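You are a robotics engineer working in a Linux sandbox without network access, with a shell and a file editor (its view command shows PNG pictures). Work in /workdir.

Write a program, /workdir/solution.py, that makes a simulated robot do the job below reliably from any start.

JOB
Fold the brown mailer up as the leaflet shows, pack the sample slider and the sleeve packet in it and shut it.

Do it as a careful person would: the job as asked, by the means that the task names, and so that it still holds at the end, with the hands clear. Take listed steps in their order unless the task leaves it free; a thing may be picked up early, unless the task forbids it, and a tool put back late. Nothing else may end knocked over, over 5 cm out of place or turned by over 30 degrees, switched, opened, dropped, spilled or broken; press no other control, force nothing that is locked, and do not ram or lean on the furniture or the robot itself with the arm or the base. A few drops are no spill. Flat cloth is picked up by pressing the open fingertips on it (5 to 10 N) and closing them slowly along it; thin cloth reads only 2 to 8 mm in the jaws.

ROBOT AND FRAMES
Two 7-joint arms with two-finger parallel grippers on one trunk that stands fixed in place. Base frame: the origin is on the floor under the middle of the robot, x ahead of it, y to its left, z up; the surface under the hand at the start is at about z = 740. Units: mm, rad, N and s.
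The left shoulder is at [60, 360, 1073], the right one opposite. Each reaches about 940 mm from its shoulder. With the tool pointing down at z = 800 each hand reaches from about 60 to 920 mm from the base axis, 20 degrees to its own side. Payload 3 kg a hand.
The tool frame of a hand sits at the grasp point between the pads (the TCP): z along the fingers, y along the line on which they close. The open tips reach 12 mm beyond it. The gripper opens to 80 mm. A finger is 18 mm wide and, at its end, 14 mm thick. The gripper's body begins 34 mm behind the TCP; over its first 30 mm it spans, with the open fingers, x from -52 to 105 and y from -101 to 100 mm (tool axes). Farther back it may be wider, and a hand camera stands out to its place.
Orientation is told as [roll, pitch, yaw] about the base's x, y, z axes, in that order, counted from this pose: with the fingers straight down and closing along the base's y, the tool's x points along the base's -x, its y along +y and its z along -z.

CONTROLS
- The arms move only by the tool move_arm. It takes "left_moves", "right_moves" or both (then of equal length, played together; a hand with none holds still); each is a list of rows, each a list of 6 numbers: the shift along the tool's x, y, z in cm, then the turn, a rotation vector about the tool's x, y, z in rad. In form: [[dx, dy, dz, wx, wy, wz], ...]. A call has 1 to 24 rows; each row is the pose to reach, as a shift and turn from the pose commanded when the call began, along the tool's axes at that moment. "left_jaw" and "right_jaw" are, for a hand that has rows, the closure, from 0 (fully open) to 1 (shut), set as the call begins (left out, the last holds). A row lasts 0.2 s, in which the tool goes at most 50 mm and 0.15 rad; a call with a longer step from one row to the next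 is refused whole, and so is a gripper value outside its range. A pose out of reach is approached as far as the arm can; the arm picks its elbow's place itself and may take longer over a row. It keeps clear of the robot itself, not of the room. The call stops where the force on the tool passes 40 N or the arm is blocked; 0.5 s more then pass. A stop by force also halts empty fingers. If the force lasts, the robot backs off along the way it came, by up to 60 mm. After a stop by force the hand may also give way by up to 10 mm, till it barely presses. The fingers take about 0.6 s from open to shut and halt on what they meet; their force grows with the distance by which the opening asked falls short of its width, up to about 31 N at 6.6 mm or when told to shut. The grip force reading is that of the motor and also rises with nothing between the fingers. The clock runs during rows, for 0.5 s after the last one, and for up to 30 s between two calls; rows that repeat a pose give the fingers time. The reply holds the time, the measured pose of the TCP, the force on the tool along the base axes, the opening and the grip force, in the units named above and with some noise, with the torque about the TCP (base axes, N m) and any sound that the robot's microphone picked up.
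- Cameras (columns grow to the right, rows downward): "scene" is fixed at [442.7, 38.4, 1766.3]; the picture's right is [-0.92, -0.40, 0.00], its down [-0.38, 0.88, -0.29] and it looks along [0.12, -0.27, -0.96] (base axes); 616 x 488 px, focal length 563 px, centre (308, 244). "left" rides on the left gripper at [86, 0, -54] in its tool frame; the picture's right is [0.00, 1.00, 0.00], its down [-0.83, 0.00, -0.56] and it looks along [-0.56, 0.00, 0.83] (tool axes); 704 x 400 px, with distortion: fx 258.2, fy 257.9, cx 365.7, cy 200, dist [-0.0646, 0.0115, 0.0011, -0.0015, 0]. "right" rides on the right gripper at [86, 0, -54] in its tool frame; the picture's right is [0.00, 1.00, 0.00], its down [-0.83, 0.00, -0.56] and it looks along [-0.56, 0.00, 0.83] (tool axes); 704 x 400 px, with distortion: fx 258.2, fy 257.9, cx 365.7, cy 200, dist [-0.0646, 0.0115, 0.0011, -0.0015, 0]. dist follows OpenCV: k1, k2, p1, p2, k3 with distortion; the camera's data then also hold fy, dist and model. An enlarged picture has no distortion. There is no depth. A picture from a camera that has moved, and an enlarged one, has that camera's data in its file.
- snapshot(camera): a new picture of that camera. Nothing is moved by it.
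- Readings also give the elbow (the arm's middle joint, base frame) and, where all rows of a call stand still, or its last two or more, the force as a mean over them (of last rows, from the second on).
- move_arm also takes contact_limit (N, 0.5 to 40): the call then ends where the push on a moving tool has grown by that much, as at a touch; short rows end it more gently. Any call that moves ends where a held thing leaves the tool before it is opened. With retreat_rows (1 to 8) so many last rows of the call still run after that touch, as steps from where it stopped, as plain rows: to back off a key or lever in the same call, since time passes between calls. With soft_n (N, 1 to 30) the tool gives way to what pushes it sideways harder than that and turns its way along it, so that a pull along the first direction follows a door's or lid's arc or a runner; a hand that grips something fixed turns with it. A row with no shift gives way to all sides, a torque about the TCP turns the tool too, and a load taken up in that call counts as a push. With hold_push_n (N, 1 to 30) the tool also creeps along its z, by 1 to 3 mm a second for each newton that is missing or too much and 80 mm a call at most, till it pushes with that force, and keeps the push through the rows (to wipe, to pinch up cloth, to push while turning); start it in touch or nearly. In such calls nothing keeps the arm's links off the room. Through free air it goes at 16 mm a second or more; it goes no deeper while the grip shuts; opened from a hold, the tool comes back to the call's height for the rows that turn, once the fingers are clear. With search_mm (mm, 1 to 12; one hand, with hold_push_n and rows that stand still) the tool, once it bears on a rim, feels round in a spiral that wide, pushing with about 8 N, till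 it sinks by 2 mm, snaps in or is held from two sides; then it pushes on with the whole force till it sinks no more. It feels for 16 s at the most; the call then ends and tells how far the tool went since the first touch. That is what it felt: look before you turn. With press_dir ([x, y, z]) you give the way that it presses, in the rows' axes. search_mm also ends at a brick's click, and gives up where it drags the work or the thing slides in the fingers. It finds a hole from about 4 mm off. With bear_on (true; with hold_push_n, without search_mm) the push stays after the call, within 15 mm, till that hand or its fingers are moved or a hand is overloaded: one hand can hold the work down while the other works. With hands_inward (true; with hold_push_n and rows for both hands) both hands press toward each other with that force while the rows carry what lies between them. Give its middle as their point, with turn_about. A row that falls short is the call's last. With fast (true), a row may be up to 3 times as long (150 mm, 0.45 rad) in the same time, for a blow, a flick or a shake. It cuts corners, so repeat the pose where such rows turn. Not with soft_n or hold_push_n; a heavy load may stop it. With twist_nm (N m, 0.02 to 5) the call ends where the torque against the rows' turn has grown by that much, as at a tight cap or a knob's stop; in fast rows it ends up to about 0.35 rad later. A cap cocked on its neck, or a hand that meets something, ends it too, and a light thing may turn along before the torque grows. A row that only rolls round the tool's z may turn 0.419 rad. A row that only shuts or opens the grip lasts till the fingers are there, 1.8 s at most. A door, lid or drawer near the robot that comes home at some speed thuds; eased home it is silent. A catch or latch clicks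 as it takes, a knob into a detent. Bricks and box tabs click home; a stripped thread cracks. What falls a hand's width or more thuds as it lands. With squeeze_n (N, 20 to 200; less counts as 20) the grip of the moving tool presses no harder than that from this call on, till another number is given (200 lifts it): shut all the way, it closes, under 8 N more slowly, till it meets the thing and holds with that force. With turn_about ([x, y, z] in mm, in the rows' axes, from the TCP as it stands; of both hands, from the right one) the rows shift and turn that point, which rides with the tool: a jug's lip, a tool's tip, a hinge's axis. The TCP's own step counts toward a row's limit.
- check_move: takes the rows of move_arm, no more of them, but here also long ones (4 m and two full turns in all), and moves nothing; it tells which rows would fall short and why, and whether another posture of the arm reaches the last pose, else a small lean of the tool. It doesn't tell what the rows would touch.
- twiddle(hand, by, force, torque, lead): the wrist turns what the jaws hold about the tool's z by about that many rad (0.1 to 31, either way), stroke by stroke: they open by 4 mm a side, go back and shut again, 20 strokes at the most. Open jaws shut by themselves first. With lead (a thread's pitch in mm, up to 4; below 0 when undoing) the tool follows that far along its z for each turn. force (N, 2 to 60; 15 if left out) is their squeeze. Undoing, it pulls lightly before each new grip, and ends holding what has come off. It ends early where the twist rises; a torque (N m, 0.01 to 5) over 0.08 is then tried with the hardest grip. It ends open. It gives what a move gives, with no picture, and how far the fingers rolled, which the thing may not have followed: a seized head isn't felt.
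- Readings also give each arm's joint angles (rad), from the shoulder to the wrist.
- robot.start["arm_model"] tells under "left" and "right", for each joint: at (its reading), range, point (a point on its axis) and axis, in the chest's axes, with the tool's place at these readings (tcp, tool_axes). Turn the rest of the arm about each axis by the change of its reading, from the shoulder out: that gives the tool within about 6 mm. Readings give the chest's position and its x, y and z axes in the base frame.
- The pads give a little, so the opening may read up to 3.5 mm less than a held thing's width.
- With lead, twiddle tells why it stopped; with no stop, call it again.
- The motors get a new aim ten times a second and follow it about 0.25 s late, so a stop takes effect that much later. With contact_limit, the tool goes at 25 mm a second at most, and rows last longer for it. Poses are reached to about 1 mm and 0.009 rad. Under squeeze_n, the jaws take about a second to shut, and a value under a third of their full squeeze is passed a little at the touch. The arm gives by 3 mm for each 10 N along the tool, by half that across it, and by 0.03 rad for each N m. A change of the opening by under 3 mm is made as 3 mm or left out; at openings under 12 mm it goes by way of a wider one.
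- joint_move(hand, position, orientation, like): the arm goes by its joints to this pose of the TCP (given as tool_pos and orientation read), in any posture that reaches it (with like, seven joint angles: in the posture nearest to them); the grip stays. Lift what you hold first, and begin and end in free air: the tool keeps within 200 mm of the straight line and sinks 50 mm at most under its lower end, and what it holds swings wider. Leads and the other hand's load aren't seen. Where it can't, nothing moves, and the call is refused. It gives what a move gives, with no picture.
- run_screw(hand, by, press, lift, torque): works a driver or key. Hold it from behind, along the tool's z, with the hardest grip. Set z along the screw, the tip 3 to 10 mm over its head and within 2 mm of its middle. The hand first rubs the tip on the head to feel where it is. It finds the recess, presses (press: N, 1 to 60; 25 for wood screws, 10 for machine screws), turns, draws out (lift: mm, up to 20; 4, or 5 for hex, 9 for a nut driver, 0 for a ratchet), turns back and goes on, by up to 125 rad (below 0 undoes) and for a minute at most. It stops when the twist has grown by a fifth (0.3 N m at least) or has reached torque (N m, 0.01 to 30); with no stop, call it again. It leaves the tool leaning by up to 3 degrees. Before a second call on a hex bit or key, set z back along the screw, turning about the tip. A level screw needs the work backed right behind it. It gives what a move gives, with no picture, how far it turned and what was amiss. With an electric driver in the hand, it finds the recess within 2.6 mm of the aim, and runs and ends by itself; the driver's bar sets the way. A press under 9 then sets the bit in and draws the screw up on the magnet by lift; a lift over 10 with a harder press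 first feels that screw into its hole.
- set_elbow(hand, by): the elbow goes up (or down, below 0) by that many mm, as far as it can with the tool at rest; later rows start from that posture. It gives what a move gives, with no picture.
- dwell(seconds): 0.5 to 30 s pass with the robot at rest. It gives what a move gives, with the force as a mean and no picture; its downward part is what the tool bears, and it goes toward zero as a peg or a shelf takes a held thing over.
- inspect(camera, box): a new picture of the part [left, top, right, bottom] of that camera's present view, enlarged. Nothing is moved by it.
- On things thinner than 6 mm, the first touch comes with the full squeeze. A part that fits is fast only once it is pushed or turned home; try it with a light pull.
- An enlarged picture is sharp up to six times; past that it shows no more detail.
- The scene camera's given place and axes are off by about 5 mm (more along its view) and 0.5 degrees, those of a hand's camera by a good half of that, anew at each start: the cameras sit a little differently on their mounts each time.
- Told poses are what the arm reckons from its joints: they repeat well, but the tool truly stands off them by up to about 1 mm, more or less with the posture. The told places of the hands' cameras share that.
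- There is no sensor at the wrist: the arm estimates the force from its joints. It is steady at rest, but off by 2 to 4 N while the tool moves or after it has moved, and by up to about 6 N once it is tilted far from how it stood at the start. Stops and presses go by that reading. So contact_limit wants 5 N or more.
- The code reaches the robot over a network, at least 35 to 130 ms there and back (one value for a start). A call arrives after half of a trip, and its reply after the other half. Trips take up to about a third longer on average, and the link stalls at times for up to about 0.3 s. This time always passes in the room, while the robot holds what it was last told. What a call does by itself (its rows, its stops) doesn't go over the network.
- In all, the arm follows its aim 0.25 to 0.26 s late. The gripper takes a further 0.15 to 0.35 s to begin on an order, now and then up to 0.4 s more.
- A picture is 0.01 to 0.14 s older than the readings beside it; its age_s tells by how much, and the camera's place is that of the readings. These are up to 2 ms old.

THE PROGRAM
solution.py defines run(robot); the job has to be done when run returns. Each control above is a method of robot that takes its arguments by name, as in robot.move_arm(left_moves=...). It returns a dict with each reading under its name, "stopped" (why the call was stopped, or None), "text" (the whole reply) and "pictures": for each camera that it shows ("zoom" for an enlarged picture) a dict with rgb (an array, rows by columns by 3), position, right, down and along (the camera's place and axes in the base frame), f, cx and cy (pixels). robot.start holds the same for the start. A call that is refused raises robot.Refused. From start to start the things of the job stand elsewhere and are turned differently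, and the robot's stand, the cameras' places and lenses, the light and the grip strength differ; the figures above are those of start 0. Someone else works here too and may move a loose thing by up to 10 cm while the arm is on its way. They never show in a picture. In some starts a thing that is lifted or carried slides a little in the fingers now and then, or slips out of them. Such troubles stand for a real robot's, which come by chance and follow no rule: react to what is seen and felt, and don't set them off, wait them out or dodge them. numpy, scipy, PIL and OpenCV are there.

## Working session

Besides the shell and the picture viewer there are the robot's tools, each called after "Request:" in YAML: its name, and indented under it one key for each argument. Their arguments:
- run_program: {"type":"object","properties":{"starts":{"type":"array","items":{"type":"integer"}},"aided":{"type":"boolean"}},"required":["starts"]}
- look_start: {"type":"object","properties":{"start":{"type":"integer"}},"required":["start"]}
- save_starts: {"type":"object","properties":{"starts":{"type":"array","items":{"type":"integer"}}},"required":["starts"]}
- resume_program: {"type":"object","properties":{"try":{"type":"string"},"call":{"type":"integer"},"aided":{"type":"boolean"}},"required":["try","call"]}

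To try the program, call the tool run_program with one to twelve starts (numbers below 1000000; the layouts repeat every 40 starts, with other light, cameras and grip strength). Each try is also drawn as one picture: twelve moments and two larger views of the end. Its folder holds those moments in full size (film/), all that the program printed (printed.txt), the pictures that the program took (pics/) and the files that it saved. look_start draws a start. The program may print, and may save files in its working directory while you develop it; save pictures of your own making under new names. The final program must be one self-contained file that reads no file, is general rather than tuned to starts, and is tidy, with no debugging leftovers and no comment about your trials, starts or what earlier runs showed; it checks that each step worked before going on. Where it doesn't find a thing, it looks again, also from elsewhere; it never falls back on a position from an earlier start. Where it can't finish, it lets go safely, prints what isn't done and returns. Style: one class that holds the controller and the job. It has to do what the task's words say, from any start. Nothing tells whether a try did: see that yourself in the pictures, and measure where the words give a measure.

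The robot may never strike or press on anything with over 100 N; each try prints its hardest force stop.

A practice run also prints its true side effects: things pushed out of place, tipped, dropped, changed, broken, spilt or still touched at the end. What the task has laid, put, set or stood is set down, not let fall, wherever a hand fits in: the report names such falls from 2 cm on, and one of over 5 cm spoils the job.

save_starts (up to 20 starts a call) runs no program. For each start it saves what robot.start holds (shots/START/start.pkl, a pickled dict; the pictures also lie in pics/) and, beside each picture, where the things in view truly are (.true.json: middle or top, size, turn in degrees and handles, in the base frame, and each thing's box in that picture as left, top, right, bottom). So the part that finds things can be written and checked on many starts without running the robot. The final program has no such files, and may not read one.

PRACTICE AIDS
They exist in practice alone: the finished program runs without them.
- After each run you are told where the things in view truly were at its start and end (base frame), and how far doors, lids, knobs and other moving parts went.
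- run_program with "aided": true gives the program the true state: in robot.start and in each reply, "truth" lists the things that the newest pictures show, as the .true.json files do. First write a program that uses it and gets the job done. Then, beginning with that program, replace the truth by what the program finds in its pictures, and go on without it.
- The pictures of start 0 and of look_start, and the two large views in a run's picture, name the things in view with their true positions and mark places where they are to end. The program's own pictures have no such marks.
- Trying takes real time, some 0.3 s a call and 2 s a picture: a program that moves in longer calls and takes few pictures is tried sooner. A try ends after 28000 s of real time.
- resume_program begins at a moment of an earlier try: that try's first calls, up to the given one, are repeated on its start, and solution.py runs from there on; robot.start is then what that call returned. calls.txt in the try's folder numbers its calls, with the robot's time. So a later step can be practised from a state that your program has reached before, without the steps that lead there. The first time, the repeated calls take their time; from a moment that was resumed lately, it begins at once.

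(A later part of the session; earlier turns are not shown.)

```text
truly, parts that move: brown mailer tuck flap turns from 90 (shut) to 0 (open) degrees: -0 at the start, -0 to 0.1 on the way, 0.1 at the end; brown mailer lid turns from 90 (shut) to 0 (open) degrees: -0 at the start, -1.3 to 2 on the way, -0.7 at the end; brown mailer right front ear turns from 90 (shut) to 0 (open) degrees: -0 at the start, -0 to 156.3 on the way, 89.3 at the end; brown mailer front wall turns from 90 (shut) to 0 (open) degrees: 0 at the start, -4.2 to 98.4 on the way, 91.5 at the end; brown mailer left lid wing turns from 90 (shut) to 0 (open) degrees: 0 at the start, 0 to 0.3 on the way, 0.1 at the end; brown mailer right lid wing turns from 90 (shut) to 0 (open) degrees: 0 at the start, -1.3 to 1.6 on the way, -1.1 at the end; brown mailer right outer wall turns from 90 (shut) to 0 (open) degrees: -0 at the start, -2.6 to 90.4 on the way, 51.8 at the end; brown mailer back wall turns from 90 (shut) to 0 (open) degrees: -0 at the start, -0 to 138 on the way, 79.7 at the end
Trying again: the right wall's tabs did not click home.
Trying again: the right wall's tabs did not click home.
FAILED Setback("the right wall's tabs did not click home") at roll_side:988

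start 38: the program ran to its end; ended at 861 s after 447 calls; force stops 0; side effects: none; picture: runs/071_start38/film.png
truly, at the start (base frame, mm): brown mailer middle [619.0, 68.0, 741.0], turned 43.0 degrees; sample slider middle [653.0, 378.0, 749.0], turned 166.0 degrees; brown mailer inside top [616.0, 71.0, 743.0], turned 43.0 degrees; sleeve packet middle [777.0, -148.0, 749.0], turned -39.0 degrees; brown mailer right lid wing middle [579.0, 264.0, 741.0], turned to 0.0 degrees (shut 90.0, open 0.0); brown mailer left inner wall middle [477.0, -65.0, 741.0], turned to 0.0 degrees (shut 90.0, open 0.0); brown mailer right back ear middle [644.0, 208.0, 741.0], turned to 0.0 degrees (shut 90.0, open 0.0); brown mailer left wall top middle [502.0, -41.0, 741.0], turned to 0.0 degrees (shut 90.0, open 0.0); brown mailer tuck flap middle [448.0, 250.0, 741.0], turned to -0.0 degrees (shut 90.0, open 0.0); brown mailer lid middle [503.0, 192.0, 741.0], turned to -0.0 degrees (shut 90.0, open 0.0); brown mailer left front ear middle [594.0, -71.0, 741.0], turned to -0.0 degrees (shut 90.0, open 0.0); brown mailer left outer wall middle [528.0, -17.0, 741.0], turned to -0.0 degrees (shut 90.0, open 0.0); brown mailer back wall middle [560.0, 131.0, 741.0], turned to -0.0 degrees (shut 90.0, open 0.0); brown mailer left back ear middle [478.0, 52.0, 741.0], turned to 0.0 degrees (shut 90.0, open 0.0); brown mailer right wall top middle [735.0, 178.0, 741.0], turned to 0.0 degrees (shut 90.0, open 0.0); brown mailer right outer wall middle [710.0, 154.0, 741.0], turned to -0.0 degrees (shut 90.0, open 0.0)
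truly, at the end (base frame, mm): brown mailer middle [514.0, 2.0, 741.0], turned -180.0 degrees; brown mailer right wall top middle [424.0, 1.0, 805.0], turned to 80.9 degrees (shut 90.0, open 0.0); brown mailer lid middle [514.0, 1.0, 802.0], turned to 91.5 degrees (shut 90.0, open 0.0); brown mailer front wall middle [514.0, 56.0, 773.0], turned to 89.4 degrees (shut 90.0, open 0.0); brown mailer tuck flap middle [514.0, 53.0, 772.0], turned to 88.1 degrees (shut 90.0, open 0.0); brown mailer back wall middle [514.0, -52.0, 773.0], turned to 90.9 degrees (shut 90.0, open 0.0); brown mailer right lid wing middle [432.0, 0.0, 779.0], turned to 91.0 degrees (shut 90.0, open 0.0); brown mailer right inner wall middle [427.0, 1.0, 775.0], turned to 98.4 degrees (shut 90.0, open 0.0); brown mailer right outer wall middle [420.0, 1.0, 773.0], turned to 89.6 degrees (shut 90.0, open 0.0); brown mailer left wall top middle [604.0, 2.0, 805.0], turned to 80.7 degrees (shut 90.0, open 0.0); brown mailer left inner wall middle [600.0, 2.0, 775.0], turned to 98.5 degrees (shut 90.0, open 0.0); brown mailer left outer wall middle [607.0, 2.0, 773.0], turned to 89.6 degrees (shut 90.0, open 0.0)
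truly, parts that move: brown mailer right lid wing turns from 90 (shut) to 0 (open) degrees: 0 at the start, -1.3 to 158 on the way, 91 at the end; brown mailer left inner wall turns from 90 (shut) to 0 (open) degrees: 0 at the start, 0 to 109.3 on the way, 98.5 at the end; brown mailer right back ear turns from 90 (shut) to 0 (open) degrees: 0 at the start, -0.1 to 158.5 on the way, 89.5 at the end; brown mailer left wall top turns from 90 (shut) to 0 (open) degrees: 0 at the start, 0 to 98.9 on the way, 80.7 at the end; brown mailer tuck flap turns from 90 (shut) to 0 (open) degrees: -0 at the start, -0 to 107.9 on the way, 88.1 at the end; brown mailer lid turns from 90 (shut) to 0 (open) degrees: -0 at the start, -4.4 to 91.5 on the way, 91.5 at the end; brown mailer left front ear turns from 90 (shut) to 0 (open) degrees: -0 at the start, -1.3 to 160.8 on the way, 89.5 at the end; brown mailer left outer wall turns from 90 (shut) to 0 (open) degrees: -0 at the start, -0.1 to 90.5 on the way, 89.6 at the end
OK

start 12: the program ran to its end; ended at 330 s after 173 calls; force stops 0; side effects: sample box front is still touched; picture: runs/071_start12/film.png
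truly, at the start (base frame, mm): brown mailer middle [583.0, 60.0, 741.0], turned 70.0 degrees; sample slider middle [728.0, 445.0, 749.0], turned 144.0 degrees; brown mailer inside top [579.0, 61.0, 743.0], turned 70.0 degrees; sleeve packet middle [585.0, -235.0, 749.0], turned -30.0 degrees; brown mailer right inner wall middle [648.0, 243.0, 741.0], turned to 0.0 degrees (shut 90.0, open 0.0); brown mailer right wall top middle [637.0, 211.0, 741.0], turned to 0.0 degrees (shut 90.0, open 0.0); brown mailer right outer wall middle [625.0, 178.0, 741.0], turned to -0.0 degrees (shut 90.0, open 0.0); brown mailer right back ear middle [542.0, 195.0, 741.0], turned to 0.0 degrees (shut 90.0, open 0.0); brown mailer right front ear middle [700.0, 139.0, 741.0], turned to -0.0 degrees (shut 90.0, open 0.0); brown mailer left wall top middle [530.0, -91.0, 741.0], turned to 0.0 degrees (shut 90.0, open 0.0); brown mailer left inner wall middle [518.0, -123.0, 741.0], turned to 0.0 degrees (shut 90.0, open 0.0); brown mailer left outer wall middle [541.0, -58.0, 741.0], turned to -0.0 degrees (shut 90.0, open 0.0); brown mailer right lid wing middle [458.0, 216.0, 741.0], turned to 0.0 degrees (shut 90.0, open 0.0); brown mailer left front ear middle [624.0, -75.0, 741.0], turned to -0.0 degrees (shut 90.0, open 0.0); brown mailer left back ear middle [466.0, -19.0, 741.0], turned to 0.0 degrees (shut 90.0, open 0.0); brown mailer back wall middle [502.0, 88.0, 741.0], turned to -0.0 degrees (shut 90.0, open 0.0)
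truly, at the end (base frame, mm): brown mailer middle [467.0, -1.0, 742.0], turned -89.0 degrees; sample slider middle [728.0, 445.0, 749.0], turned 144.0 degrees; brown mailer inside top [471.0, -1.0, 743.0], turned -89.0 degrees; sleeve packet middle [598.0, -320.0, 749.0], turned -30.0 degrees; brown mailer right front ear middle [415.0, -115.0, 772.0], turned to 1.2 degrees (shut 90.0, open 0.0); brown mailer front wall middle [413.0, -2.0, 773.0], turned to 89.5 degrees (shut 90.0, open 0.0); brown mailer right outer wall middle [469.0, -126.0, 742.0], turned to 0.2 degrees (shut 90.0, open 0.0); brown mailer left lid wing middle [560.0, 106.0, 850.0], turned to 0.2 degrees (shut 90.0, open 0.0); brown mailer left back ear middle [530.0, 114.0, 770.0], turned to -0.0 degrees (shut 90.0, open 0.0); brown mailer left inner wall middle [463.0, 194.0, 742.0], turned to -0.0 degrees (shut 90.0, open 0.0); brown mailer right wall top middle [470.0, -160.0, 742.0], turned to 0.1 degrees (shut 90.0, open 0.0); brown mailer left wall top middle [464.0, 159.0, 742.0], turned to 0.0 degrees (shut 90.0, open 0.0); brown mailer right back ear middle [534.0, -113.0, 770.0], turned to 0.4 degrees (shut 90.0, open 0.0); brown mailer left outer wall middle [465.0, 124.0, 742.0], turned to 0.0 degrees (shut 90.0, open 0.0); brown mailer back wall middle [532.0, 1.0, 771.0], turned to 69.0 degrees (shut 90.0, open 0.0); brown mailer right inner wall middle [470.0, -195.0, 742.0], turned to -0.0 degrees (shut 90.0, open 0.0)
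truly, parts that move: brown mailer right inner wall turns from 90 (shut) to 0 (open) degrees: 0 at the start, 0 to 0 on the way, -0 at the end; brown mailer right wall top turns from 90 (shut) to 0 (open) degrees: 0 at the start, 0 to 0.1 on the way, 0.1 at the end; brown mailer right outer wall turns from 90 (shut) to 0 (open) degrees: -0 at the start, -2.6 to 0.4 on the way, 0.2 at the end; brown mailer right back ear turns from 90 (shut) to 0 (open) degrees: 0 at the start, -0.2 to 0.5 on the way, 0.4 at the end; brown mailer right front ear turns from 90 (shut) to 0 (open) degrees: -0 at the start, -0 to 1.4 on the way, 1.2 at the end; brown mailer left wall top turns from 90 (shut) to 0 (open) degrees: 0 at the start, 0 to 0.1 on the way, 0 at the end; brown mailer left inner wall turns from 90 (shut) to 0 (open) degrees: 0 at the start, 0 to 0 on the way, -0 at the end; brown mailer left outer wall turns from 90 (shut) to 0 (open) degrees: -0 at the start, -0.1 to 0.3 on the way, 0 at the end
Trying again: the left front ear did not stay folded.
Trying again: the left front ear did not stay folded.
FAILED Setback('the left front ear did not stay folded') at fold_ears:884 > confirm:603

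start 24: the program ran to its end; ended at 781 s after 405 calls; force stops 0; side effects: none; picture: runs/071_start24/film.png
truly, at the start (base frame, mm): brown mailer middle [459.0, -36.0, 741.0], turned -96.0 degrees; sample slider middle [354.0, 345.0, 749.0], turned 176.0 degrees; brown mailer inside top [463.0, -37.0, 743.0], turned -96.0 degrees; sleeve packet middle [625.0, -344.0, 749.0], turned 163.0 degrees; brown mailer left inner wall middle [480.0, 157.0, 741.0], turned to 0.0 degrees (shut 90.0, open 0.0); brown mailer left wall top middle [476.0, 123.0, 741.0], turned to 0.0 degrees (shut 90.0, open 0.0); brown mailer right back ear middle [531.0, -158.0, 741.0], turned to 0.0 degrees (shut 90.0, open 0.0); brown mailer left outer wall middle [473.0, 88.0, 741.0], turned to -0.0 degrees (shut 90.0, open 0.0); brown mailer left back ear middle [555.0, 68.0, 741.0], turned to 0.0 degrees (shut 90.0, open 0.0); brown mailer right lid wing middle [617.0, -159.0, 741.0], turned to 0.0 degrees (shut 90.0, open 0.0); brown mailer right wall top middle [442.0, -195.0, 741.0], turned to 0.0 degrees (shut 90.0, open 0.0); brown mailer right outer wall middle [446.0, -161.0, 741.0], turned to -0.0 degrees (shut 90.0, open 0.0); brown mailer right inner wall middle [439.0, -229.0, 741.0], turned to 0.0 degrees (shut 90.0, open 0.0); brown mailer left lid wing middle [639.0, 50.0, 741.0], turned to 0.0 degrees (shut 90.0, open 0.0); brown mailer left front ear middle [388.0, 86.0, 741.0], turned to -0.0 degrees (shut 90.0, open 0.0); brown mailer back wall middle [544.0, -45.0, 741.0], turned to -0.0 degrees (shut 90.0, open 0.0)
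truly, at the end (base frame, mm): brown mailer right wall top middle [400.0, 2.0, 805.0], turned to 81.5 degrees (shut 90.0, open 0.0); brown mailer lid middle [490.0, 2.0, 803.0], turned to 91.2 degrees (shut 90.0, open 0.0); brown mailer front wall middle [490.0, 56.0, 773.0], turned to 89.4 degrees (shut 90.0, open 0.0); brown mailer tuck flap middle [490.0, 53.0, 772.0], turned to 88.4 degrees (shut 90.0, open 0.0); brown mailer back wall middle [490.0, -51.0, 773.0], turned to 90.9 degrees (shut 90.0, open 0.0); brown mailer right lid wing middle [408.0, 1.0, 779.0], turned to 89.9 degrees (shut 90.0, open 0.0); brown mailer right inner wall middle [404.0, 2.0, 775.0], turned to 97.8 degrees (shut 90.0, open 0.0); brown mailer right outer wall middle [397.0, 2.0, 773.0], turned to 89.6 degrees (shut 90.0, open 0.0); brown mailer left wall top middle [580.0, 2.0, 805.0], turned to 80.7 degrees (shut 90.0, open 0.0); brown mailer left inner wall middle [577.0, 2.0, 775.0], turned to 98.6 degrees (shut 90.0, open 0.0); brown mailer left outer wall middle [584.0, 2.0, 773.0], turned to 89.6 degrees (shut 90.0, open 0.0)
truly, parts that move: brown mailer left inner wall turns from 90 (shut) to 0 (open) degrees: 0 at the start, 0 to 109.1 on the way, 98.6 at the end; brown mailer left wall top turns from 90 (shut) to 0 (open) degrees: 0 at the start, 0 to 99 on the way, 80.7 at the end; brown mailer right back ear turns from 90 (shut) to 0 (open) degrees: 0 at the start, -0.5 to 157.4 on the way, 89.5 at the end; brown mailer left outer wall turns from 90 (shut) to 0 (open) degrees: -0 at the start, -0 to 90.4 on the way, 89.6 at the end; brown mailer left back ear turns from 90 (shut) to 0 (open) degrees: 0 at the start, 0 to 157.8 on the way, 89.5 at the end; brown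 mailer right lid wing turns from 90 (shut) to 0 (open) degrees: 0 at the start, -1.4 to 157.6 on the way, 89.9 at the end; brown mailer right wall top turns from 90 (shut) to 0 (open) degrees: 0 at the start, 0 to 99.1 on the way, 81.5 at the end; brown mailer right outer wall turns from 90 (shut) to 0 (open) degrees: -0 at the start, -2.5 to 90.4 on the way, 89.6 at the end
OK

start 18: the program ran to its end; ended at 393 s after 205 calls; force stops 0; side effects: sample box front is still touched; sample box left back ear is still touched; picture: runs/071_start18/film.png
truly, at the start (base frame, mm): brown mailer middle [529.0, 9.0, 741.0], turned -117.0 degrees; sample slider middle [506.0, 357.0, 749.0], turned 129.0 degrees; brown mailer inside top [533.0, 7.0, 743.0], turned -117.0 degrees; sleeve packet middle [514.0, -287.0, 749.0], turned 17.0 degrees; brown mailer left inner wall middle [618.0, 182.0, 741.0], turned to 0.0 degrees (shut 90.0, open 0.0); brown mailer left front ear middle [506.0, 149.0, 741.0], turned to -0.0 degrees (shut 90.0, open 0.0); brown mailer left wall top middle [602.0, 151.0, 741.0], turned to 0.0 degrees (shut 90.0, open 0.0); brown mailer left outer wall middle [586.0, 120.0, 741.0], turned to -0.0 degrees (shut 90.0, open 0.0); brown mailer right lid wing middle [632.0, -162.0, 741.0], turned to 0.0 degrees (shut 90.0, open 0.0); brown mailer left back ear middle [656.0, 72.0, 741.0], turned to 0.0 degrees (shut 90.0, open 0.0); brown mailer right back ear middle [552.0, -130.0, 741.0], turned to 0.0 degrees (shut 90.0, open 0.0); brown mailer front wall middle [453.0, 48.0, 741.0], turned to 0.0 degrees (shut 90.0, open 0.0); brown mailer right inner wall middle [440.0, -164.0, 741.0], turned to 0.0 degrees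 (shut 90.0, open 0.0); brown mailer right wall top middle [456.0, -133.0, 741.0], turned to 0.0 degrees (shut 90.0, open 0.0); brown mailer tuck flap middle [751.0, -105.0, 741.0], turned to -0.0 degrees (shut 90.0, open 0.0); brown mailer lid middle [680.0, -68.0, 741.0], turned to -0.0 degrees (shut 90.0, open 0.0)
truly, at the end (base frame, mm): brown mailer middle [427.0, -2.0, 742.0], turned -91.0 degrees; sample slider middle [506.0, 357.0, 749.0], turned 129.0 degrees; brown mailer inside top [431.0, -2.0, 743.0], turned -91.0 degrees; brown mailer left front ear middle [399.0, 89.0, 771.0], turned to 89.5 degrees (shut 90.0, open 0.0); brown mailer front wall middle [374.0, -1.0, 773.0], turned to 91.2 degrees (shut 90.0, open 0.0); brown mailer left outer wall middle [429.0, 123.0, 742.0], turned to 0.7 degrees (shut 90.0, open 0.0); brown mailer left back ear middle [460.0, 89.0, 773.0], turned to 88.1 degrees (shut 90.0, open 0.0); brown mailer left wall top middle [430.0, 158.0, 742.0], turned to -0.0 degrees (shut 90.0, open 0.0); brown mailer back wall middle [483.0, -3.0, 773.0], turned to 87.3 degrees (shut 90.0, open 0.0); brown mailer left inner wall middle [430.0, 192.0, 743.0], turned to -0.0 degrees (shut 90.0, open 0.0); brown mailer left lid wing middle [489.0, 103.0, 857.0], turned to 0.1 degrees (shut 90.0, open 0.0); brown mailer lid middle [488.0, -3.0, 857.0], turned to -1.1 degrees (shut 90.0, open 0.0); brown mailer right outer wall middle [426.0, -95.0, 773.0], turned to 89.7 degrees (shut 90.0, open 0.0); brown mailer right wall top middle [426.0, -92.0, 806.0], turned to 74.7 degrees (shut 90.0, open 0.0); brown mailer right back ear middle [457.0, -92.0, 773.0], turned to 89.5 degrees (shut 90.0, open 0.0); brown mailer tuck flap middle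 [493.0, -3.0, 937.0], turned to 0.1 degrees (shut 90.0, open 0.0)
truly, parts that move: brown mailer left inner wall turns from 90 (shut) to 0 (open) degrees: 0 at the start, 0 to 0 on the way, -0 at the end; brown mailer left front ear turns from 90 (shut) to 0 (open) degrees: -0 at the start, -0 to 159.2 on the way, 89.5 at the end; brown mailer left wall top turns from 90 (shut) to 0 (open) degrees: 0 at the start, 0 to 0 on the way, -0 at the end; brown mailer left outer wall turns from 90 (shut) to 0 (open) degrees: -0 at the start, -0 to 7.8 on the way, 0.7 at the end; brown mailer right lid wing turns from 90 (shut) to 0 (open) degrees: 0 at the start, -1.3 to 1.7 on the way, -1.2 at the end; brown mailer left back ear turns from 90 (shut) to 0 (open) degrees: 0 at the start, 0 to 158.3 on the way, 88.1 at the end; brown mailer right back ear turns from 90 (shut) to 0 (open) degrees: 0 at the start, -0.3 to 161.1 on the way, 89.5 at the end; brown mailer front wall turns from 90 (shut) to 0 (open) degrees: 0 at the start, -3.5 to 98 on the way, 91.2 at the end
Trying again: the right wall's tabs did not click home.
FAILED Setback('the mailer does not look as it should') at recover:1213 > recover:1140 > inspect:1208 > inspect:596

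start 39: the program ran to its end; ended at 181 s after 97 calls; force stops 1, the hardest at 40 N; side effects: sample box front is still touched; picture: runs/071_start39/film.png
truly, at the start (base frame, mm): brown mailer middle [407.0, -61.0, 741.0], turned -103.0 degrees; sample slider middle [437.0, 263.0, 749.0], turned 157.0 degrees; brown mailer inside top [411.0, -62.0, 743.0], turned -103.0 degrees; sleeve packet middle [516.0, -312.0, 749.0], turned 2.0 degrees; brown mailer right back ear middle [462.0, -191.0, 741.0], turned to 0.0 degrees (shut 90.0, open 0.0); brown mailer right wall top middle [370.0, -217.0, 741.0], turned to 0.0 degrees (shut 90.0, open 0.0); brown mailer right inner wall middle [362.0, -250.0, 741.0], turned to 0.0 degrees (shut 90.0, open 0.0); brown mailer right outer wall middle [378.0, -183.0, 741.0], turned to -0.0 degrees (shut 90.0, open 0.0); brown mailer right lid wing middle [548.0, -202.0, 741.0], turned to 0.0 degrees (shut 90.0, open 0.0); brown mailer back wall middle [490.0, -81.0, 741.0], turned to -0.0 degrees (shut 90.0, open 0.0); brown mailer right front ear middle [299.0, -152.0, 741.0], turned to -0.0 degrees (shut 90.0, open 0.0); brown mailer lid middle [572.0, -100.0, 741.0], turned to -0.0 degrees (shut 90.0, open 0.0); brown mailer tuck flap middle [650.0, -118.0, 741.0], turned to -0.0 degrees (shut 90.0, open 0.0); leaflet middle [881.0, 76.0, 873.0], turned -90.0 degrees; brown mailer left inner wall middle [451.0, 128.0, 741.0], turned to 0.0 degrees (shut 90.0, open 0.0); brown mailer front wall middle [324.0, -41.0, 741.0], turned to 0.0 degrees (shut 90.0, open 0.0)
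truly, at the end (base frame, mm): brown mailer middle [383.0, -2.0, 742.0], turned -91.0 degrees; sample slider middle [547.0, 296.0, 749.0], turned 157.0 degrees; brown mailer inside top [387.0, -2.0, 743.0], turned -91.0 degrees; sleeve packet middle [516.0, -312.0, 749.0], turned 2.0 degrees; brown mailer right front ear middle [328.0, -115.0, 772.0], turned to 0.0 degrees (shut 90.0, open 0.0); brown mailer front wall middle [329.0, -1.0, 773.0], turned to 89.1 degrees (shut 90.0, open 0.0); brown mailer right outer wall middle [382.0, -127.0, 742.0], turned to 0.3 degrees (shut 90.0, open 0.0); brown mailer right wall top middle [382.0, -162.0, 742.0], turned to 0.0 degrees (shut 90.0, open 0.0); brown mailer right back ear middle [447.0, -116.0, 770.0], turned to 0.4 degrees (shut 90.0, open 0.0); brown mailer back wall middle [449.0, -2.0, 771.0], turned to 68.7 degrees (shut 90.0, open 0.0); brown mailer right inner wall middle [381.0, -196.0, 742.0], turned to -0.0 degrees (shut 90.0, open 0.0); brown mailer right lid wing middle [478.0, -108.0, 849.0], turned to 0.4 degrees (shut 90.0, open 0.0); brown mailer lid middle [479.0, -3.0, 849.0], turned to 0.2 degrees (shut 90.0, open 0.0); brown mailer left front ear middle [331.0, 113.0, 772.0], turned to 0.6 degrees (shut 90.0, open 0.0); brown mailer left outer wall middle [385.0, 123.0, 742.0], turned to 0.0 degrees (shut 90.0, open 0.0); brown mailer left back ear middle [450.0, 111.0, 770.0], turned to 0.0 degrees (shut 90.0, open 0.0)
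truly, parts that move: brown mailer right back ear turns from 90 (shut) to 0 (open) degrees: 0 at the start, -0.5 to 0.9 on the way, 0.4 at the end; brown mailer right wall top turns from 90 (shut) to 0 (open) degrees: 0 at the start, 0 to 0 on the way, 0 at the end; brown mailer right inner wall turns from 90 (shut) to 0 (open) degrees: 0 at the start, 0 to 0 on the way, -0 at the end; brown mailer right outer wall turns from 90 (shut) to 0 (open) degrees: -0 at the start, -2.6 to 0.4 on the way, 0.3 at the end; brown mailer right lid wing turns from 90 (shut) to 0 (open) degrees: 0 at the start, 0 to 0.4 on the way, 0.4 at the end; brown mailer back wall turns from 90 (shut) to 0 (open) degrees: -0 at the start, -0 to 138 on the way, 68.7 at the end; brown mailer right front ear turns from 90 (shut) to 0 (open) degrees: -0 at the start, -0 to -0 on the way, 0 at the end; brown mailer lid turns from 90 (shut) to 0 (open) degrees: -0 at the start, -0 to 2.3 on the way, 0.2 at the end
Trying again: stopped in row 19 (right hand): the force on the tool passed its limit at 40 N (the readings are from after the stop); the commanded pose is now the measured one.
FAILED Setback('the mailer does not look as it should') at recover:1213 > recover:1140 > inspect:1208 > inspect:596

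start 2: the program ran to its end; ended at 800 s after 417 calls; force stops 0; side effects: none; picture: runs/071_start2/film.png
truly, at the start (base frame, mm): brown mailer middle [555.0, 36.0, 741.0], turned -158.0 degrees; sample slider middle [558.0, 264.0, 749.0], turned -95.0 degrees; brown mailer inside top [556.0, 32.0, 743.0], turned -158.0 degrees; sleeve packet middle [632.0, -302.0, 749.0], turned -132.0 degrees; brown mailer left front ear middle [629.0, 156.0, 741.0], turned to -0.0 degrees (shut 90.0, open 0.0); brown mailer front wall middle [523.0, 115.0, 741.0], turned to 0.0 degrees (shut 90.0, open 0.0); brown mailer left outer wall middle [671.0, 82.0, 741.0], turned to -0.0 degrees (shut 90.0, open 0.0); brown mailer left wall top middle [703.0, 95.0, 741.0], turned to 0.0 degrees (shut 90.0, open 0.0); brown mailer left inner wall middle [735.0, 108.0, 741.0], turned to 0.0 degrees (shut 90.0, open 0.0); brown mailer right lid wing middle [520.0, -161.0, 741.0], turned to 0.0 degrees (shut 90.0, open 0.0); brown mailer tuck flap middle [647.0, -196.0, 741.0], turned to -0.0 degrees (shut 90.0, open 0.0); brown mailer lid middle [618.0, -122.0, 741.0], turned to -0.0 degrees (shut 90.0, open 0.0); brown mailer right back ear middle [480.0, -84.0, 741.0], turned to 0.0 degrees (shut 90.0, open 0.0); brown mailer right front ear middle [418.0, 72.0, 741.0], turned to -0.0 degrees (shut 90.0, open 0.0); brown mailer left back ear middle [692.0, 0.0, 741.0], turned to 0.0 degrees (shut 90.0, open 0.0); brown mailer back wall middle [587.0, -44.0, 741.0], turned to -0.0 degrees (shut 90.0, open 0.0)
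truly, at the end (base frame, mm): brown mailer right wall top middle [402.0, 4.0, 805.0], turned to 84.0 degrees (shut 90.0, open 0.0); brown mailer lid middle [492.0, 3.0, 803.0], turned to 90.6 degrees (shut 90.0, open 0.0); brown mailer front wall middle [492.0, 58.0, 773.0], turned to 89.4 degrees (shut 90.0, open 0.0); brown mailer tuck flap middle [492.0, 55.0, 774.0], turned to 89.0 degrees (shut 90.0, open 0.0); brown mailer back wall middle [492.0, -50.0, 773.0], turned to 90.9 degrees (shut 90.0, open 0.0); brown mailer right lid wing middle [411.0, 3.0, 780.0], turned to 91.1 degrees (shut 90.0, open 0.0); brown mailer right outer wall middle [399.0, 4.0, 773.0], turned to 89.6 degrees (shut 90.0, open 0.0); brown mailer left wall top middle [582.0, 3.0, 805.0], turned to 81.1 degrees (shut 90.0, open 0.0); brown mailer left inner wall middle [578.0, 3.0, 775.0], turned to 98.2 degrees (shut 90.0, open 0.0); brown mailer left outer wall middle [586.0, 3.0, 773.0], turned to 89.6 degrees (shut 90.0, open 0.0)
truly, parts that move: brown mailer left front ear turns from 90 (shut) to 0 (open) degrees: -0 at the start, -0 to 159.1 on the way, 89.5 at the end; brown mailer front wall turns from 90 (shut) to 0 (open) degrees: 0 at the start, -3.7 to 98.2 on the way, 89.4 at the end; brown mailer left outer wall turns from 90 (shut) to 0 (open) degrees: -0 at the start, -0 to 90.4 on the way, 89.6 at the end; brown mailer left wall top turns from 90 (shut) to 0 (open) degrees: 0 at the start, 0 to 98.7 on the way, 81.1 at the end; brown mailer left inner wall turns from 90 (shut) to 0 (open) degrees: 0 at the start, 0 to 108.5 on the way, 98.2 at the end; brown mailer right lid wing turns from 90 (shut) to 0 (open) degrees: 0 at the start, -1.3 to 159.1 on the way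, 91.1 at the end; brown mailer tuck flap turns from 90 (shut) to 0 (open) degrees: -0 at the start, -0 to 105.6 on the way, 89 at the end; brown mailer lid turns from 90 (shut) to 0 (open) degrees: -0 at the start, -4.7 to 90.6 on the way, 90.6 at the end
OK

start 3: the program ran to its end; ended at 791 s after 418 calls; force stops 0; side effects: none; picture: runs/071_start3/film.png
truly, at the start (base frame, mm): brown mailer middle [489.0, -90.0, 741.0], turned -85.0 degrees; sample slider middle [486.0, 279.0, 749.0], turned 120.0 degrees; brown mailer inside top [493.0, -90.0, 743.0], turned -85.0 degrees; sleeve packet middle [628.0, -354.0, 749.0], turned -131.0 degrees; brown mailer right wall top middle [503.0, -249.0, 741.0], turned to 0.0 degrees (shut 90.0, open 0.0); brown mailer right outer wall middle [500.0, -215.0, 741.0], turned to -0.0 degrees (shut 90.0, open 0.0); brown mailer right inner wall middle [506.0, -283.0, 741.0], turned to 0.0 degrees (shut 90.0, open 0.0); brown mailer right front ear middle [415.0, -210.0, 741.0], turned to -0.0 degrees (shut 90.0, open 0.0); brown mailer left back ear middle [564.0, 30.0, 741.0], turned to 0.0 degrees (shut 90.0, open 0.0); brown mailer left lid wing middle [650.0, 29.0, 741.0], turned to 0.0 degrees (shut 90.0, open 0.0); brown mailer left inner wall middle [473.0, 103.0, 741.0], turned to 0.0 degrees (shut 90.0, open 0.0); brown mailer left wall top middle [476.0, 69.0, 741.0], turned to 0.0 degrees (shut 90.0, open 0.0); brown mailer right back ear middle [583.0, -196.0, 741.0], turned to 0.0 degrees (shut 90.0, open 0.0); brown mailer left outer wall middle [479.0, 35.0, 741.0], turned to -0.0 degrees (shut 90.0, open 0.0); brown mailer front wall middle [404.0, -97.0, 741.0], turned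 to 0.0 degrees (shut 90.0, open 0.0); brown mailer back wall middle [575.0, -83.0, 741.0], turned to -0.0 degrees (shut 90.0, open 0.0)
truly, at the end (base frame, mm): brown mailer right wall top middle [401.0, 1.0, 805.0], turned to 84.3 degrees (shut 90.0, open 0.0); brown mailer lid middle [491.0, 0.0, 802.0], turned to 91.5 degrees (shut 90.0, open 0.0); brown mailer front wall middle [491.0, 55.0, 773.0], turned to 89.5 degrees (shut 90.0, open 0.0); brown mailer tuck flap middle [491.0, 52.0, 772.0], turned to 88.1 degrees (shut 90.0, open 0.0); brown mailer back wall middle [491.0, -53.0, 773.0], turned to 90.9 degrees (shut 90.0, open 0.0); brown mailer right lid wing middle [409.0, 0.0, 779.0], turned to 90.4 degrees (shut 90.0, open 0.0); brown mailer right outer wall middle [398.0, 1.0, 773.0], turned to 89.6 degrees (shut 90.0, open 0.0); brown mailer left wall top middle [581.0, 0.0, 805.0], turned to 81.0 degrees (shut 90.0, open 0.0); brown mailer left inner wall middle [577.0, 0.0, 775.0], turned to 98.3 degrees (shut 90.0, open 0.0); brown mailer left outer wall middle [585.0, 0.0, 773.0], turned to 89.6 degrees (shut 90.0, open 0.0)
truly, parts that move: brown mailer right wall top turns from 90 (shut) to 0 (open) degrees: 0 at the start, 0 to 98.9 on the way, 84.3 at the end; brown mailer right outer wall turns from 90 (shut) to 0 (open) degrees: -0 at the start, -2.3 to 90.2 on the way, 89.6 at the end; brown mailer right inner wall turns from 90 (shut) to 0 (open) degrees: 0 at the start, 0 to 109.1 on the way, 95 at the end; brown mailer right front ear turns from 90 (shut) to 0 (open) degrees: -0 at the start, -0 to 156.1 on the way, 89.5 at the end; brown mailer left back ear turns from 90 (shut) to 0 (open) degrees: 0 at the start, 0 to 159.4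 on the way, 89.5 at the end; brown mailer left lid wing turns from 90 (shut) to 0 (open) degrees: 0 at the start, -0.5 to 159.1 on the way, 90.9 at the end; brown mailer left inner wall turns from 90 (shut) to 0 (open) degrees: 0 at the start, 0 to 104.5 on the way, 98.3 at the end; brown mailer left wall top turns from 90 (shut) to 0 (open) degrees: 0 at the start, 0 to 99.2 on the way, 81 at the end
OK

start 4: the program ran to its end; ended at 89 s after 46 calls; force stops 0; side effects: none; picture: runs/071_start4/film.png
truly, at the start (base frame, mm): brown mailer middle [638.0, -115.0, 741.0], turned -117.0 degrees; sample slider middle [673.0, 302.0, 749.0], turned 160.0 degrees; brown mailer inside top [641.0, -117.0, 743.0], turned -117.0 degrees; sleeve packet middle [749.0, -396.0, 749.0], turned -71.0 degrees; brown mailer left front ear middle [615.0, 25.0, 741.0], turned to -0.0 degrees (shut 90.0, open 0.0); brown mailer left inner wall middle [727.0, 58.0, 741.0], turned to 0.0 degrees (shut 90.0, open 0.0); brown mailer left wall top middle [711.0, 27.0, 741.0], turned to 0.0 degrees (shut 90.0, open 0.0); brown mailer left outer wall middle [695.0, -4.0, 741.0], turned to -0.0 degrees (shut 90.0, open 0.0); brown mailer front wall middle [562.0, -76.0, 741.0], turned to 0.0 degrees (shut 90.0, open 0.0); brown mailer left back ear middle [764.0, -52.0, 741.0], turned to 0.0 degrees (shut 90.0, open 0.0); brown mailer right front ear middle [511.0, -177.0, 741.0], turned to -0.0 degrees (shut 90.0, open 0.0); brown mailer back wall middle [714.0, -154.0, 741.0], turned to -0.0 degrees (shut 90.0, open 0.0); brown mailer left lid wing middle [837.0, -99.0, 741.0], turned to 0.0 degrees (shut 90.0, open 0.0); brown mailer right outer wall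 middle [580.0, -226.0, 741.0], turned to -0.0 degrees (shut 90.0, open 0.0)
truly, at the end (base frame, mm): brown mailer middle [638.0, -115.0, 741.0], turned -117.0 degrees; sample slider middle [673.0, 302.0, 749.0], turned 160.0 degrees; brown mailer inside top [641.0, -117.0, 743.0], turned -117.0 degrees; sleeve packet middle [749.0, -396.0, 749.0], turned -71.0 degrees; brown mailer back wall middle [714.0, -154.0, 741.0], turned to -0.0 degrees (shut 90.0, open 0.0); brown mailer left outer wall middle [695.0, -4.0, 741.0], turned to -0.0 degrees (shut 90.0, open 0.0); brown mailer front wall middle [562.0, -76.0, 741.0], turned to 0.0 degrees (shut 90.0, open 0.0); brown mailer left back ear middle [764.0, -52.0, 741.0], turned to 0.0 degrees (shut 90.0, open 0.0); brown mailer left front ear middle [615.0, 25.0, 741.0], turned to -0.0 degrees (shut 90.0, open 0.0); brown mailer left wall top middle [711.0, 27.0, 741.0], turned to 0.0 degrees (shut 90.0, open 0.0); brown mailer right outer wall middle [580.0, -226.0, 741.0], turned to -0.0 degrees (shut 90.0, open 0.0); brown mailer right back ear middle [660.0, -254.0, 741.0], turned to 0.0 degrees (shut 90.0, open 0.0); brown mailer lid middle [788.0, -192.0, 741.0], turned to -0.0 degrees (shut 90.0, open 0.0); brown mailer left inner wall middle [727.0, 58.0, 741.0], turned to 0.0 degrees (shut 90.0, open 0.0); brown mailer right front ear middle [511.0, -177.0, 741.0], turned to -0.0 degrees (shut 90.0, open 0.0); brown mailer left lid wing middle [837.0, -99.0, 741.0], turned to 0.0 degrees (shut 90.0, open 0.0)
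truly, parts that move: brown mailer left front ear turns from 90 (shut) to 0 (open) degrees: -0 at the start, -0 to -0 on the way, -0 at the end; brown mailer left inner wall turns from 90 (shut) to 0 (open) degrees: 0 at the start, 0 to 0 on the way, 0 at the end; brown mailer left wall top turns from 90 (shut) to 0 (open) degrees: 0 at the start, 0 to 0 on the way, 0 at the end; brown mailer left outer wall turns from 90 (shut) to 0 (open) degrees: -0 at the start, -0 to -0 on the way, -0 at the end; brown mailer front wall turns from 90 (shut) to 0 (open) degrees: 0 at the start, 0 to 0 on the way, 0 at the end; brown mailer left back ear turns from 90 (shut) to 0 (open) degrees: 0 at the start, 0 to 0 on the way, 0 at the end; brown mailer right front ear turns from 90 (shut) to 0 (open) degrees: -0 at the start, -0 to -0 on the way, -0 at the end; brown mailer back wall turns from 90 (shut) to 0 (open) degrees: -0 at the start, -0 to -0 on the way, -0 at the end
Trying again: a pose is out of reach.
Trying again: a pose is out of reach.
FAILED Setback('a pose is out of reach') at calibrate:564 > play:208

start 5: the program ran to its end; ended at 831 s after 423 calls; force stops 0; side effects: none; picture: runs/071_start5/film.png
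truly, at the start (base frame, mm): brown mailer middle [499.0, 80.0, 741.0], turned -94.0 degrees; sample slider middle [541.0, 364.0, 749.0], turned -24.0 degrees; brown mailer inside top [503.0, 79.0, 743.0], turned -94.0 degrees; sleeve packet middle [634.0, -273.0, 749.0], turned 96.0 degrees; brown mailer right inner wall middle [485.0, -114.0, 741.0], turned to 0.0 degrees (shut 90.0, open 0.0); brown mailer right wall top middle [487.0, -80.0, 741.0], turned to 0.0 degrees (shut 90.0, open 0.0); brown mailer right outer wall middle [490.0, -45.0, 741.0], turned to -0.0 degrees (shut 90.0, open 0.0); brown mailer right back ear middle [575.0, -40.0, 741.0], turned to 0.0 degrees (shut 90.0, open 0.0); brown mailer right front ear middle [407.0, -27.0, 741.0], turned to -0.0 degrees (shut 90.0, open 0.0); brown mailer right lid wing middle [661.0, -38.0, 741.0], turned to 0.0 degrees (shut 90.0, open 0.0); brown mailer left inner wall middle [514.0, 273.0, 741.0], turned to 0.0 degrees (shut 90.0, open 0.0); brown mailer left wall top middle [512.0, 239.0, 741.0], turned to 0.0 degrees (shut 90.0, open 0.0); brown mailer left back ear middle [592.0, 187.0, 741.0], turned to 0.0 degrees (shut 90.0, open 0.0); brown mailer back wall middle [585.0, 73.0, 741.0], turned to -0.0 degrees (shut 90.0, open 0.0); brown mailer left outer wall middle [509.0, 204.0, 741.0], turned to -0.0 degrees (shut 90.0, open 0.0); brown mailer left lid wing middle [677.0, 172.0, 741.0], turned to 0.0 degrees (shut 90.0, open 0.0)
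truly, at the end (base frame, mm): brown mailer middle [492.0, 2.0, 741.0], turned -179.0 degrees; brown mailer right wall top middle [402.0, 1.0, 805.0], turned to 81.1 degrees (shut 90.0, open 0.0); brown mailer lid middle [492.0, 1.0, 802.0], turned to 91.5 degrees (shut 90.0, open 0.0); brown mailer front wall middle [492.0, 56.0, 773.0], turned to 89.3 degrees (shut 90.0, open 0.0); brown mailer back wall middle [493.0, -52.0, 773.0], turned to 91.0 degrees (shut 90.0, open 0.0); brown mailer tuck flap middle [492.0, 53.0, 772.0], turned to 88.1 degrees (shut 90.0, open 0.0); brown mailer right lid wing middle [411.0, 0.0, 779.0], turned to 90.8 degrees (shut 90.0, open 0.0); brown mailer right inner wall middle [406.0, 1.0, 775.0], turned to 98.2 degrees (shut 90.0, open 0.0); brown mailer right outer wall middle [399.0, 1.0, 773.0], turned to 89.6 degrees (shut 90.0, open 0.0); brown mailer left wall top middle [583.0, 3.0, 805.0], turned to 80.6 degrees (shut 90.0, open 0.0); brown mailer left inner wall middle [579.0, 3.0, 775.0], turned to 98.7 degrees (shut 90.0, open 0.0); brown mailer left outer wall middle [586.0, 3.0, 773.0], turned to 89.6 degrees (shut 90.0, open 0.0)
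truly, parts that move: brown mailer right inner wall turns from 90 (shut) to 0 (open) degrees: 0 at the start, 0 to 109.4 on the way, 98.2 at the end; brown mailer right wall top turns from 90 (shut) to 0 (open) degrees: 0 at the start, 0 to 98.6 on the way, 81.1 at the end; brown mailer right outer wall turns from 90 (shut) to 0 (open) degrees: -0 at the start, -2.4 to 90.5 on the way, 89.6 at the end; brown mailer right back ear turns from 90 (shut) to 0 (open) degrees: 0 at the start, -0.3 to 161.2 on the way, 89.5 at the end; brown mailer right front ear turns from 90 (shut) to 0 (open) degrees: -0 at the start, -0 to 155.9 on the way, 89.5 at the end; brown mailer right lid wing turns from 90 (shut) to 0 (open) degrees: 0 at the start, -1.3 to 158.4 on the way, 90.8 at the end; brown mailer left inner wall turns from 90 (shut) to 0 (open) degrees: 0 at the start, 0 to 107.1 on the way, 98.7 at the end; brown mailer left wall top turns from 90 (shut) to 0 (open) degrees: 0 at the start, 0 to 99.3 on the way, 80.6 at the end
OK
```

```bash
cd /workdir/dev; for s in 0 10 18; do echo == $s; tail -7 ../runs/071_start$s/dev.txt | cut -c1-220; done; for s in 12 39; do echo == $s; tail -8 ../runs/071_start$s/dev.txt | cut -c1-220; done; echo; grep -h "sticks\|unmoved\|RETRY\|OK grip" ../runs/071_start{1,2,3,5,24,38}/dev.txt | cut -c1-200 | sed 's/^#[0-9]* t[0-9]* *//' | tr '\n' ';'
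```

```text
== 0
#134 t249 hand_overL  sh0.73 true-est(-1.1 1.8 z2 -0.2) front=84
#143 t272     sticks right front ear 0.00
#154 t302 fold_earsR Rbe~91(90) sh0.74 true-est(-0.9 1.7 z2 -0.0) Rfe=90 Rbe=90
#168 t327 raise_sideR Router~46(46) sh0.75 true-est(-1.2 1.6 z2 0.1) back=70 Router=46
#180 t350 square_upR front~92(92) back~88(88) lid~-2(-1) sh0.75 true-est(-1.1 2.3 z2 -0.2) front=92 back=88
#211 t402 RETRY Setback("the right wall's tabs did not click home") at roll_side:988 true-est(-0.1 2.4 z2 -0.2) Router=52 Rtop=42 Lbe=85 Rinner=66
#222 t417 FAILED Setback('the mailer does not look as it should') at recover:1213 > recover:1140 > inspect:1208 > inspect:596 grip 32 true-est(-1.1 2.3 z2 -0.2) 
== 10
#161 t311     sticks right front ear 0.00
#172 t342 fold_earsR Rbe~91(92) sh0.75 true-est(1.2 0.4 z2 -0.4) Rfe=89 back=71 Rbe=92
#186 t367 raise_sideR Router~47(47) sh0.75 true-est(0.6 0.2 z2 -0.5) Router=47
#198 t392 square_upR front~92(91) back~87(87) lid~-2(-1) sh0.75 true-est(1.5 -0.7 z2 0.2) front=91 back=87
#230 t449 RETRY Setback("the right wall's tabs did not click home") at roll_side:988 true-est(1.5 0.3 z2 -0.8) Router=52 Rtop=43 Rinner=67 Lbe=88 Rbe=90
#271 t520 RETRY Setback("the right wall's tabs did not click home") at roll_side:988 true-est(1.2 -0.1 z2 -0.7) Rinner=69 Lbe=83
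#312 t591 FAILED Setback("the right wall's tabs did not click home") at roll_side:988 grip 43 true-est(1.3 0.4 z2 -0.7) back=80 Lbe=78 Rbe=87
== 18
#117 t223 hand_overL  sh0.56 true-est(1.5 -1.1 z2 0.2) front=84
#126 t247     sticks right front ear 0.00
#137 t278 fold_earsR Rbe~91(92) Lwing~5(0) sh0.62 true-est(1.3 -1.3 z2 0.2) Rbe=92 back=70 Rfe=88
#151 t302 raise_sideR Router~48(47) sh0.62 true-est(-0.7 0.1 z2 -0.0) Router=47
#163 t325 square_upR front~92(91) back~88(87) lid~-2(-1) sh0.67 true-est(-0.8 -0.5 z2 -0.5) front=91 back=87
#194 t377 RETRY Setback("the right wall's tabs did not click home") at roll_side:988 true-est(-0.8 -0.5 z2 -0.5) Lbe=88 Rbe=90 Rinner=104 Rtop=75 Rfe=90 Router=90
#205 t392 FAILED Setback('the mailer does not look as it should') at recover:1213 > recover:1140 > inspect:1208 > inspect:596 grip 41 true-est(-0.8 -0.5 z2 -0.5) 
== 12
#118 t195 raise_front  sh0.99 true-est(3.2 0.5 z2 -0.0) front=89
#134 t234 raise_back back~68(69) sh0.74 true-est(0.0 -0.2 z1 0.2) back=69
#143 t258     sticks left front ear 0.37
#143 t258 RETRY Setback('the left front ear did not stay folded') at fold_ears:884 > confirm:603 true-est(0.0 -0.2 z1 0.2) Lfe=90
#158 t294     sticks left front ear 0.35
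#158 t294 RETRY Setback('the left front ear did not stay folded') at fold_ears:884 > confirm:603 true-est(-0.1 -0.3 z2 0.1) Lfe=93
#173 t330     sticks left front ear 0.36
#173 t330 FAILED Setback('the left front ear did not stay folded') at fold_ears:884 > confirm:603 grip 35 true-est(0.1 -0.1 z2 0.2) 
== 39
#20 t36 calibrate  true-est(-6.2 -1.7 z1 0.4) 
#29 t54 pick_up slider true-est(-0.3 -0.2 z1 0.4) 
#48 t82 herd 0 true-est(-54.2 -38.2 z2 12.3) 
#76 t133 raise_front  sh1.00 true-est(1.3 0.2 z2 0.7) front=89
#86 t162   ! stopped in row 19 (right hand): the force on the tool passed its limit at 40 N (the readings are from after the stop); the commanded pose is now the measured one
#86 t162 RETRY Setback('stopped in row 19 (right hand): the force on the tool passed its limit at 40 N (the readings are from after the stop); the commanded pose is now the measured one') at raise_back:854 > stroke:245 >
#97 t181 FAILED Setback('the mailer does not look as it should') at recover:1213 > recover:1140 > inspect:1208 > inspect:596 grip 42 true-est(1.3 0.2 z2 -0.3) 

sticks left front ear 0.01;RETRY Setback('stopped in row 4 (left hand): the force on the tool passed its limit at 40 N (the readings are from after the stop); the commanded pose is now the measured one') at hand_over:;sticks right front ear 0.00;unmoved True 1.00;unmoved True 0.99;OK grip 42.1 edge 344.0;sticks left front ear 0.09;sticks right front ear 0.00;unmoved True 0.99;unmoved True 0.98;OK grip 20.6 edge 340.0;sticks left front ear 0.10;sticks right front ear 0.00;unmoved True 1.00;unmoved True 0.99;OK grip 33.8 edge 348.0;sticks left front ear 0.00;sticks right front ear 0.00;unmoved True 1.00;unmoved True 0.99;OK grip 32.9 edge 296.0;sticks left front ear 0.00;sticks right front ear 0.00;unmoved True 1.00;unmoved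 True 1.00;OK grip 21.3 edge 291.0;sticks left front ear 0.30;sticks right front ear 0.00;unmoved True 1.00;unmoved True 1.00;OK grip 22.9 edge 439.0;
```

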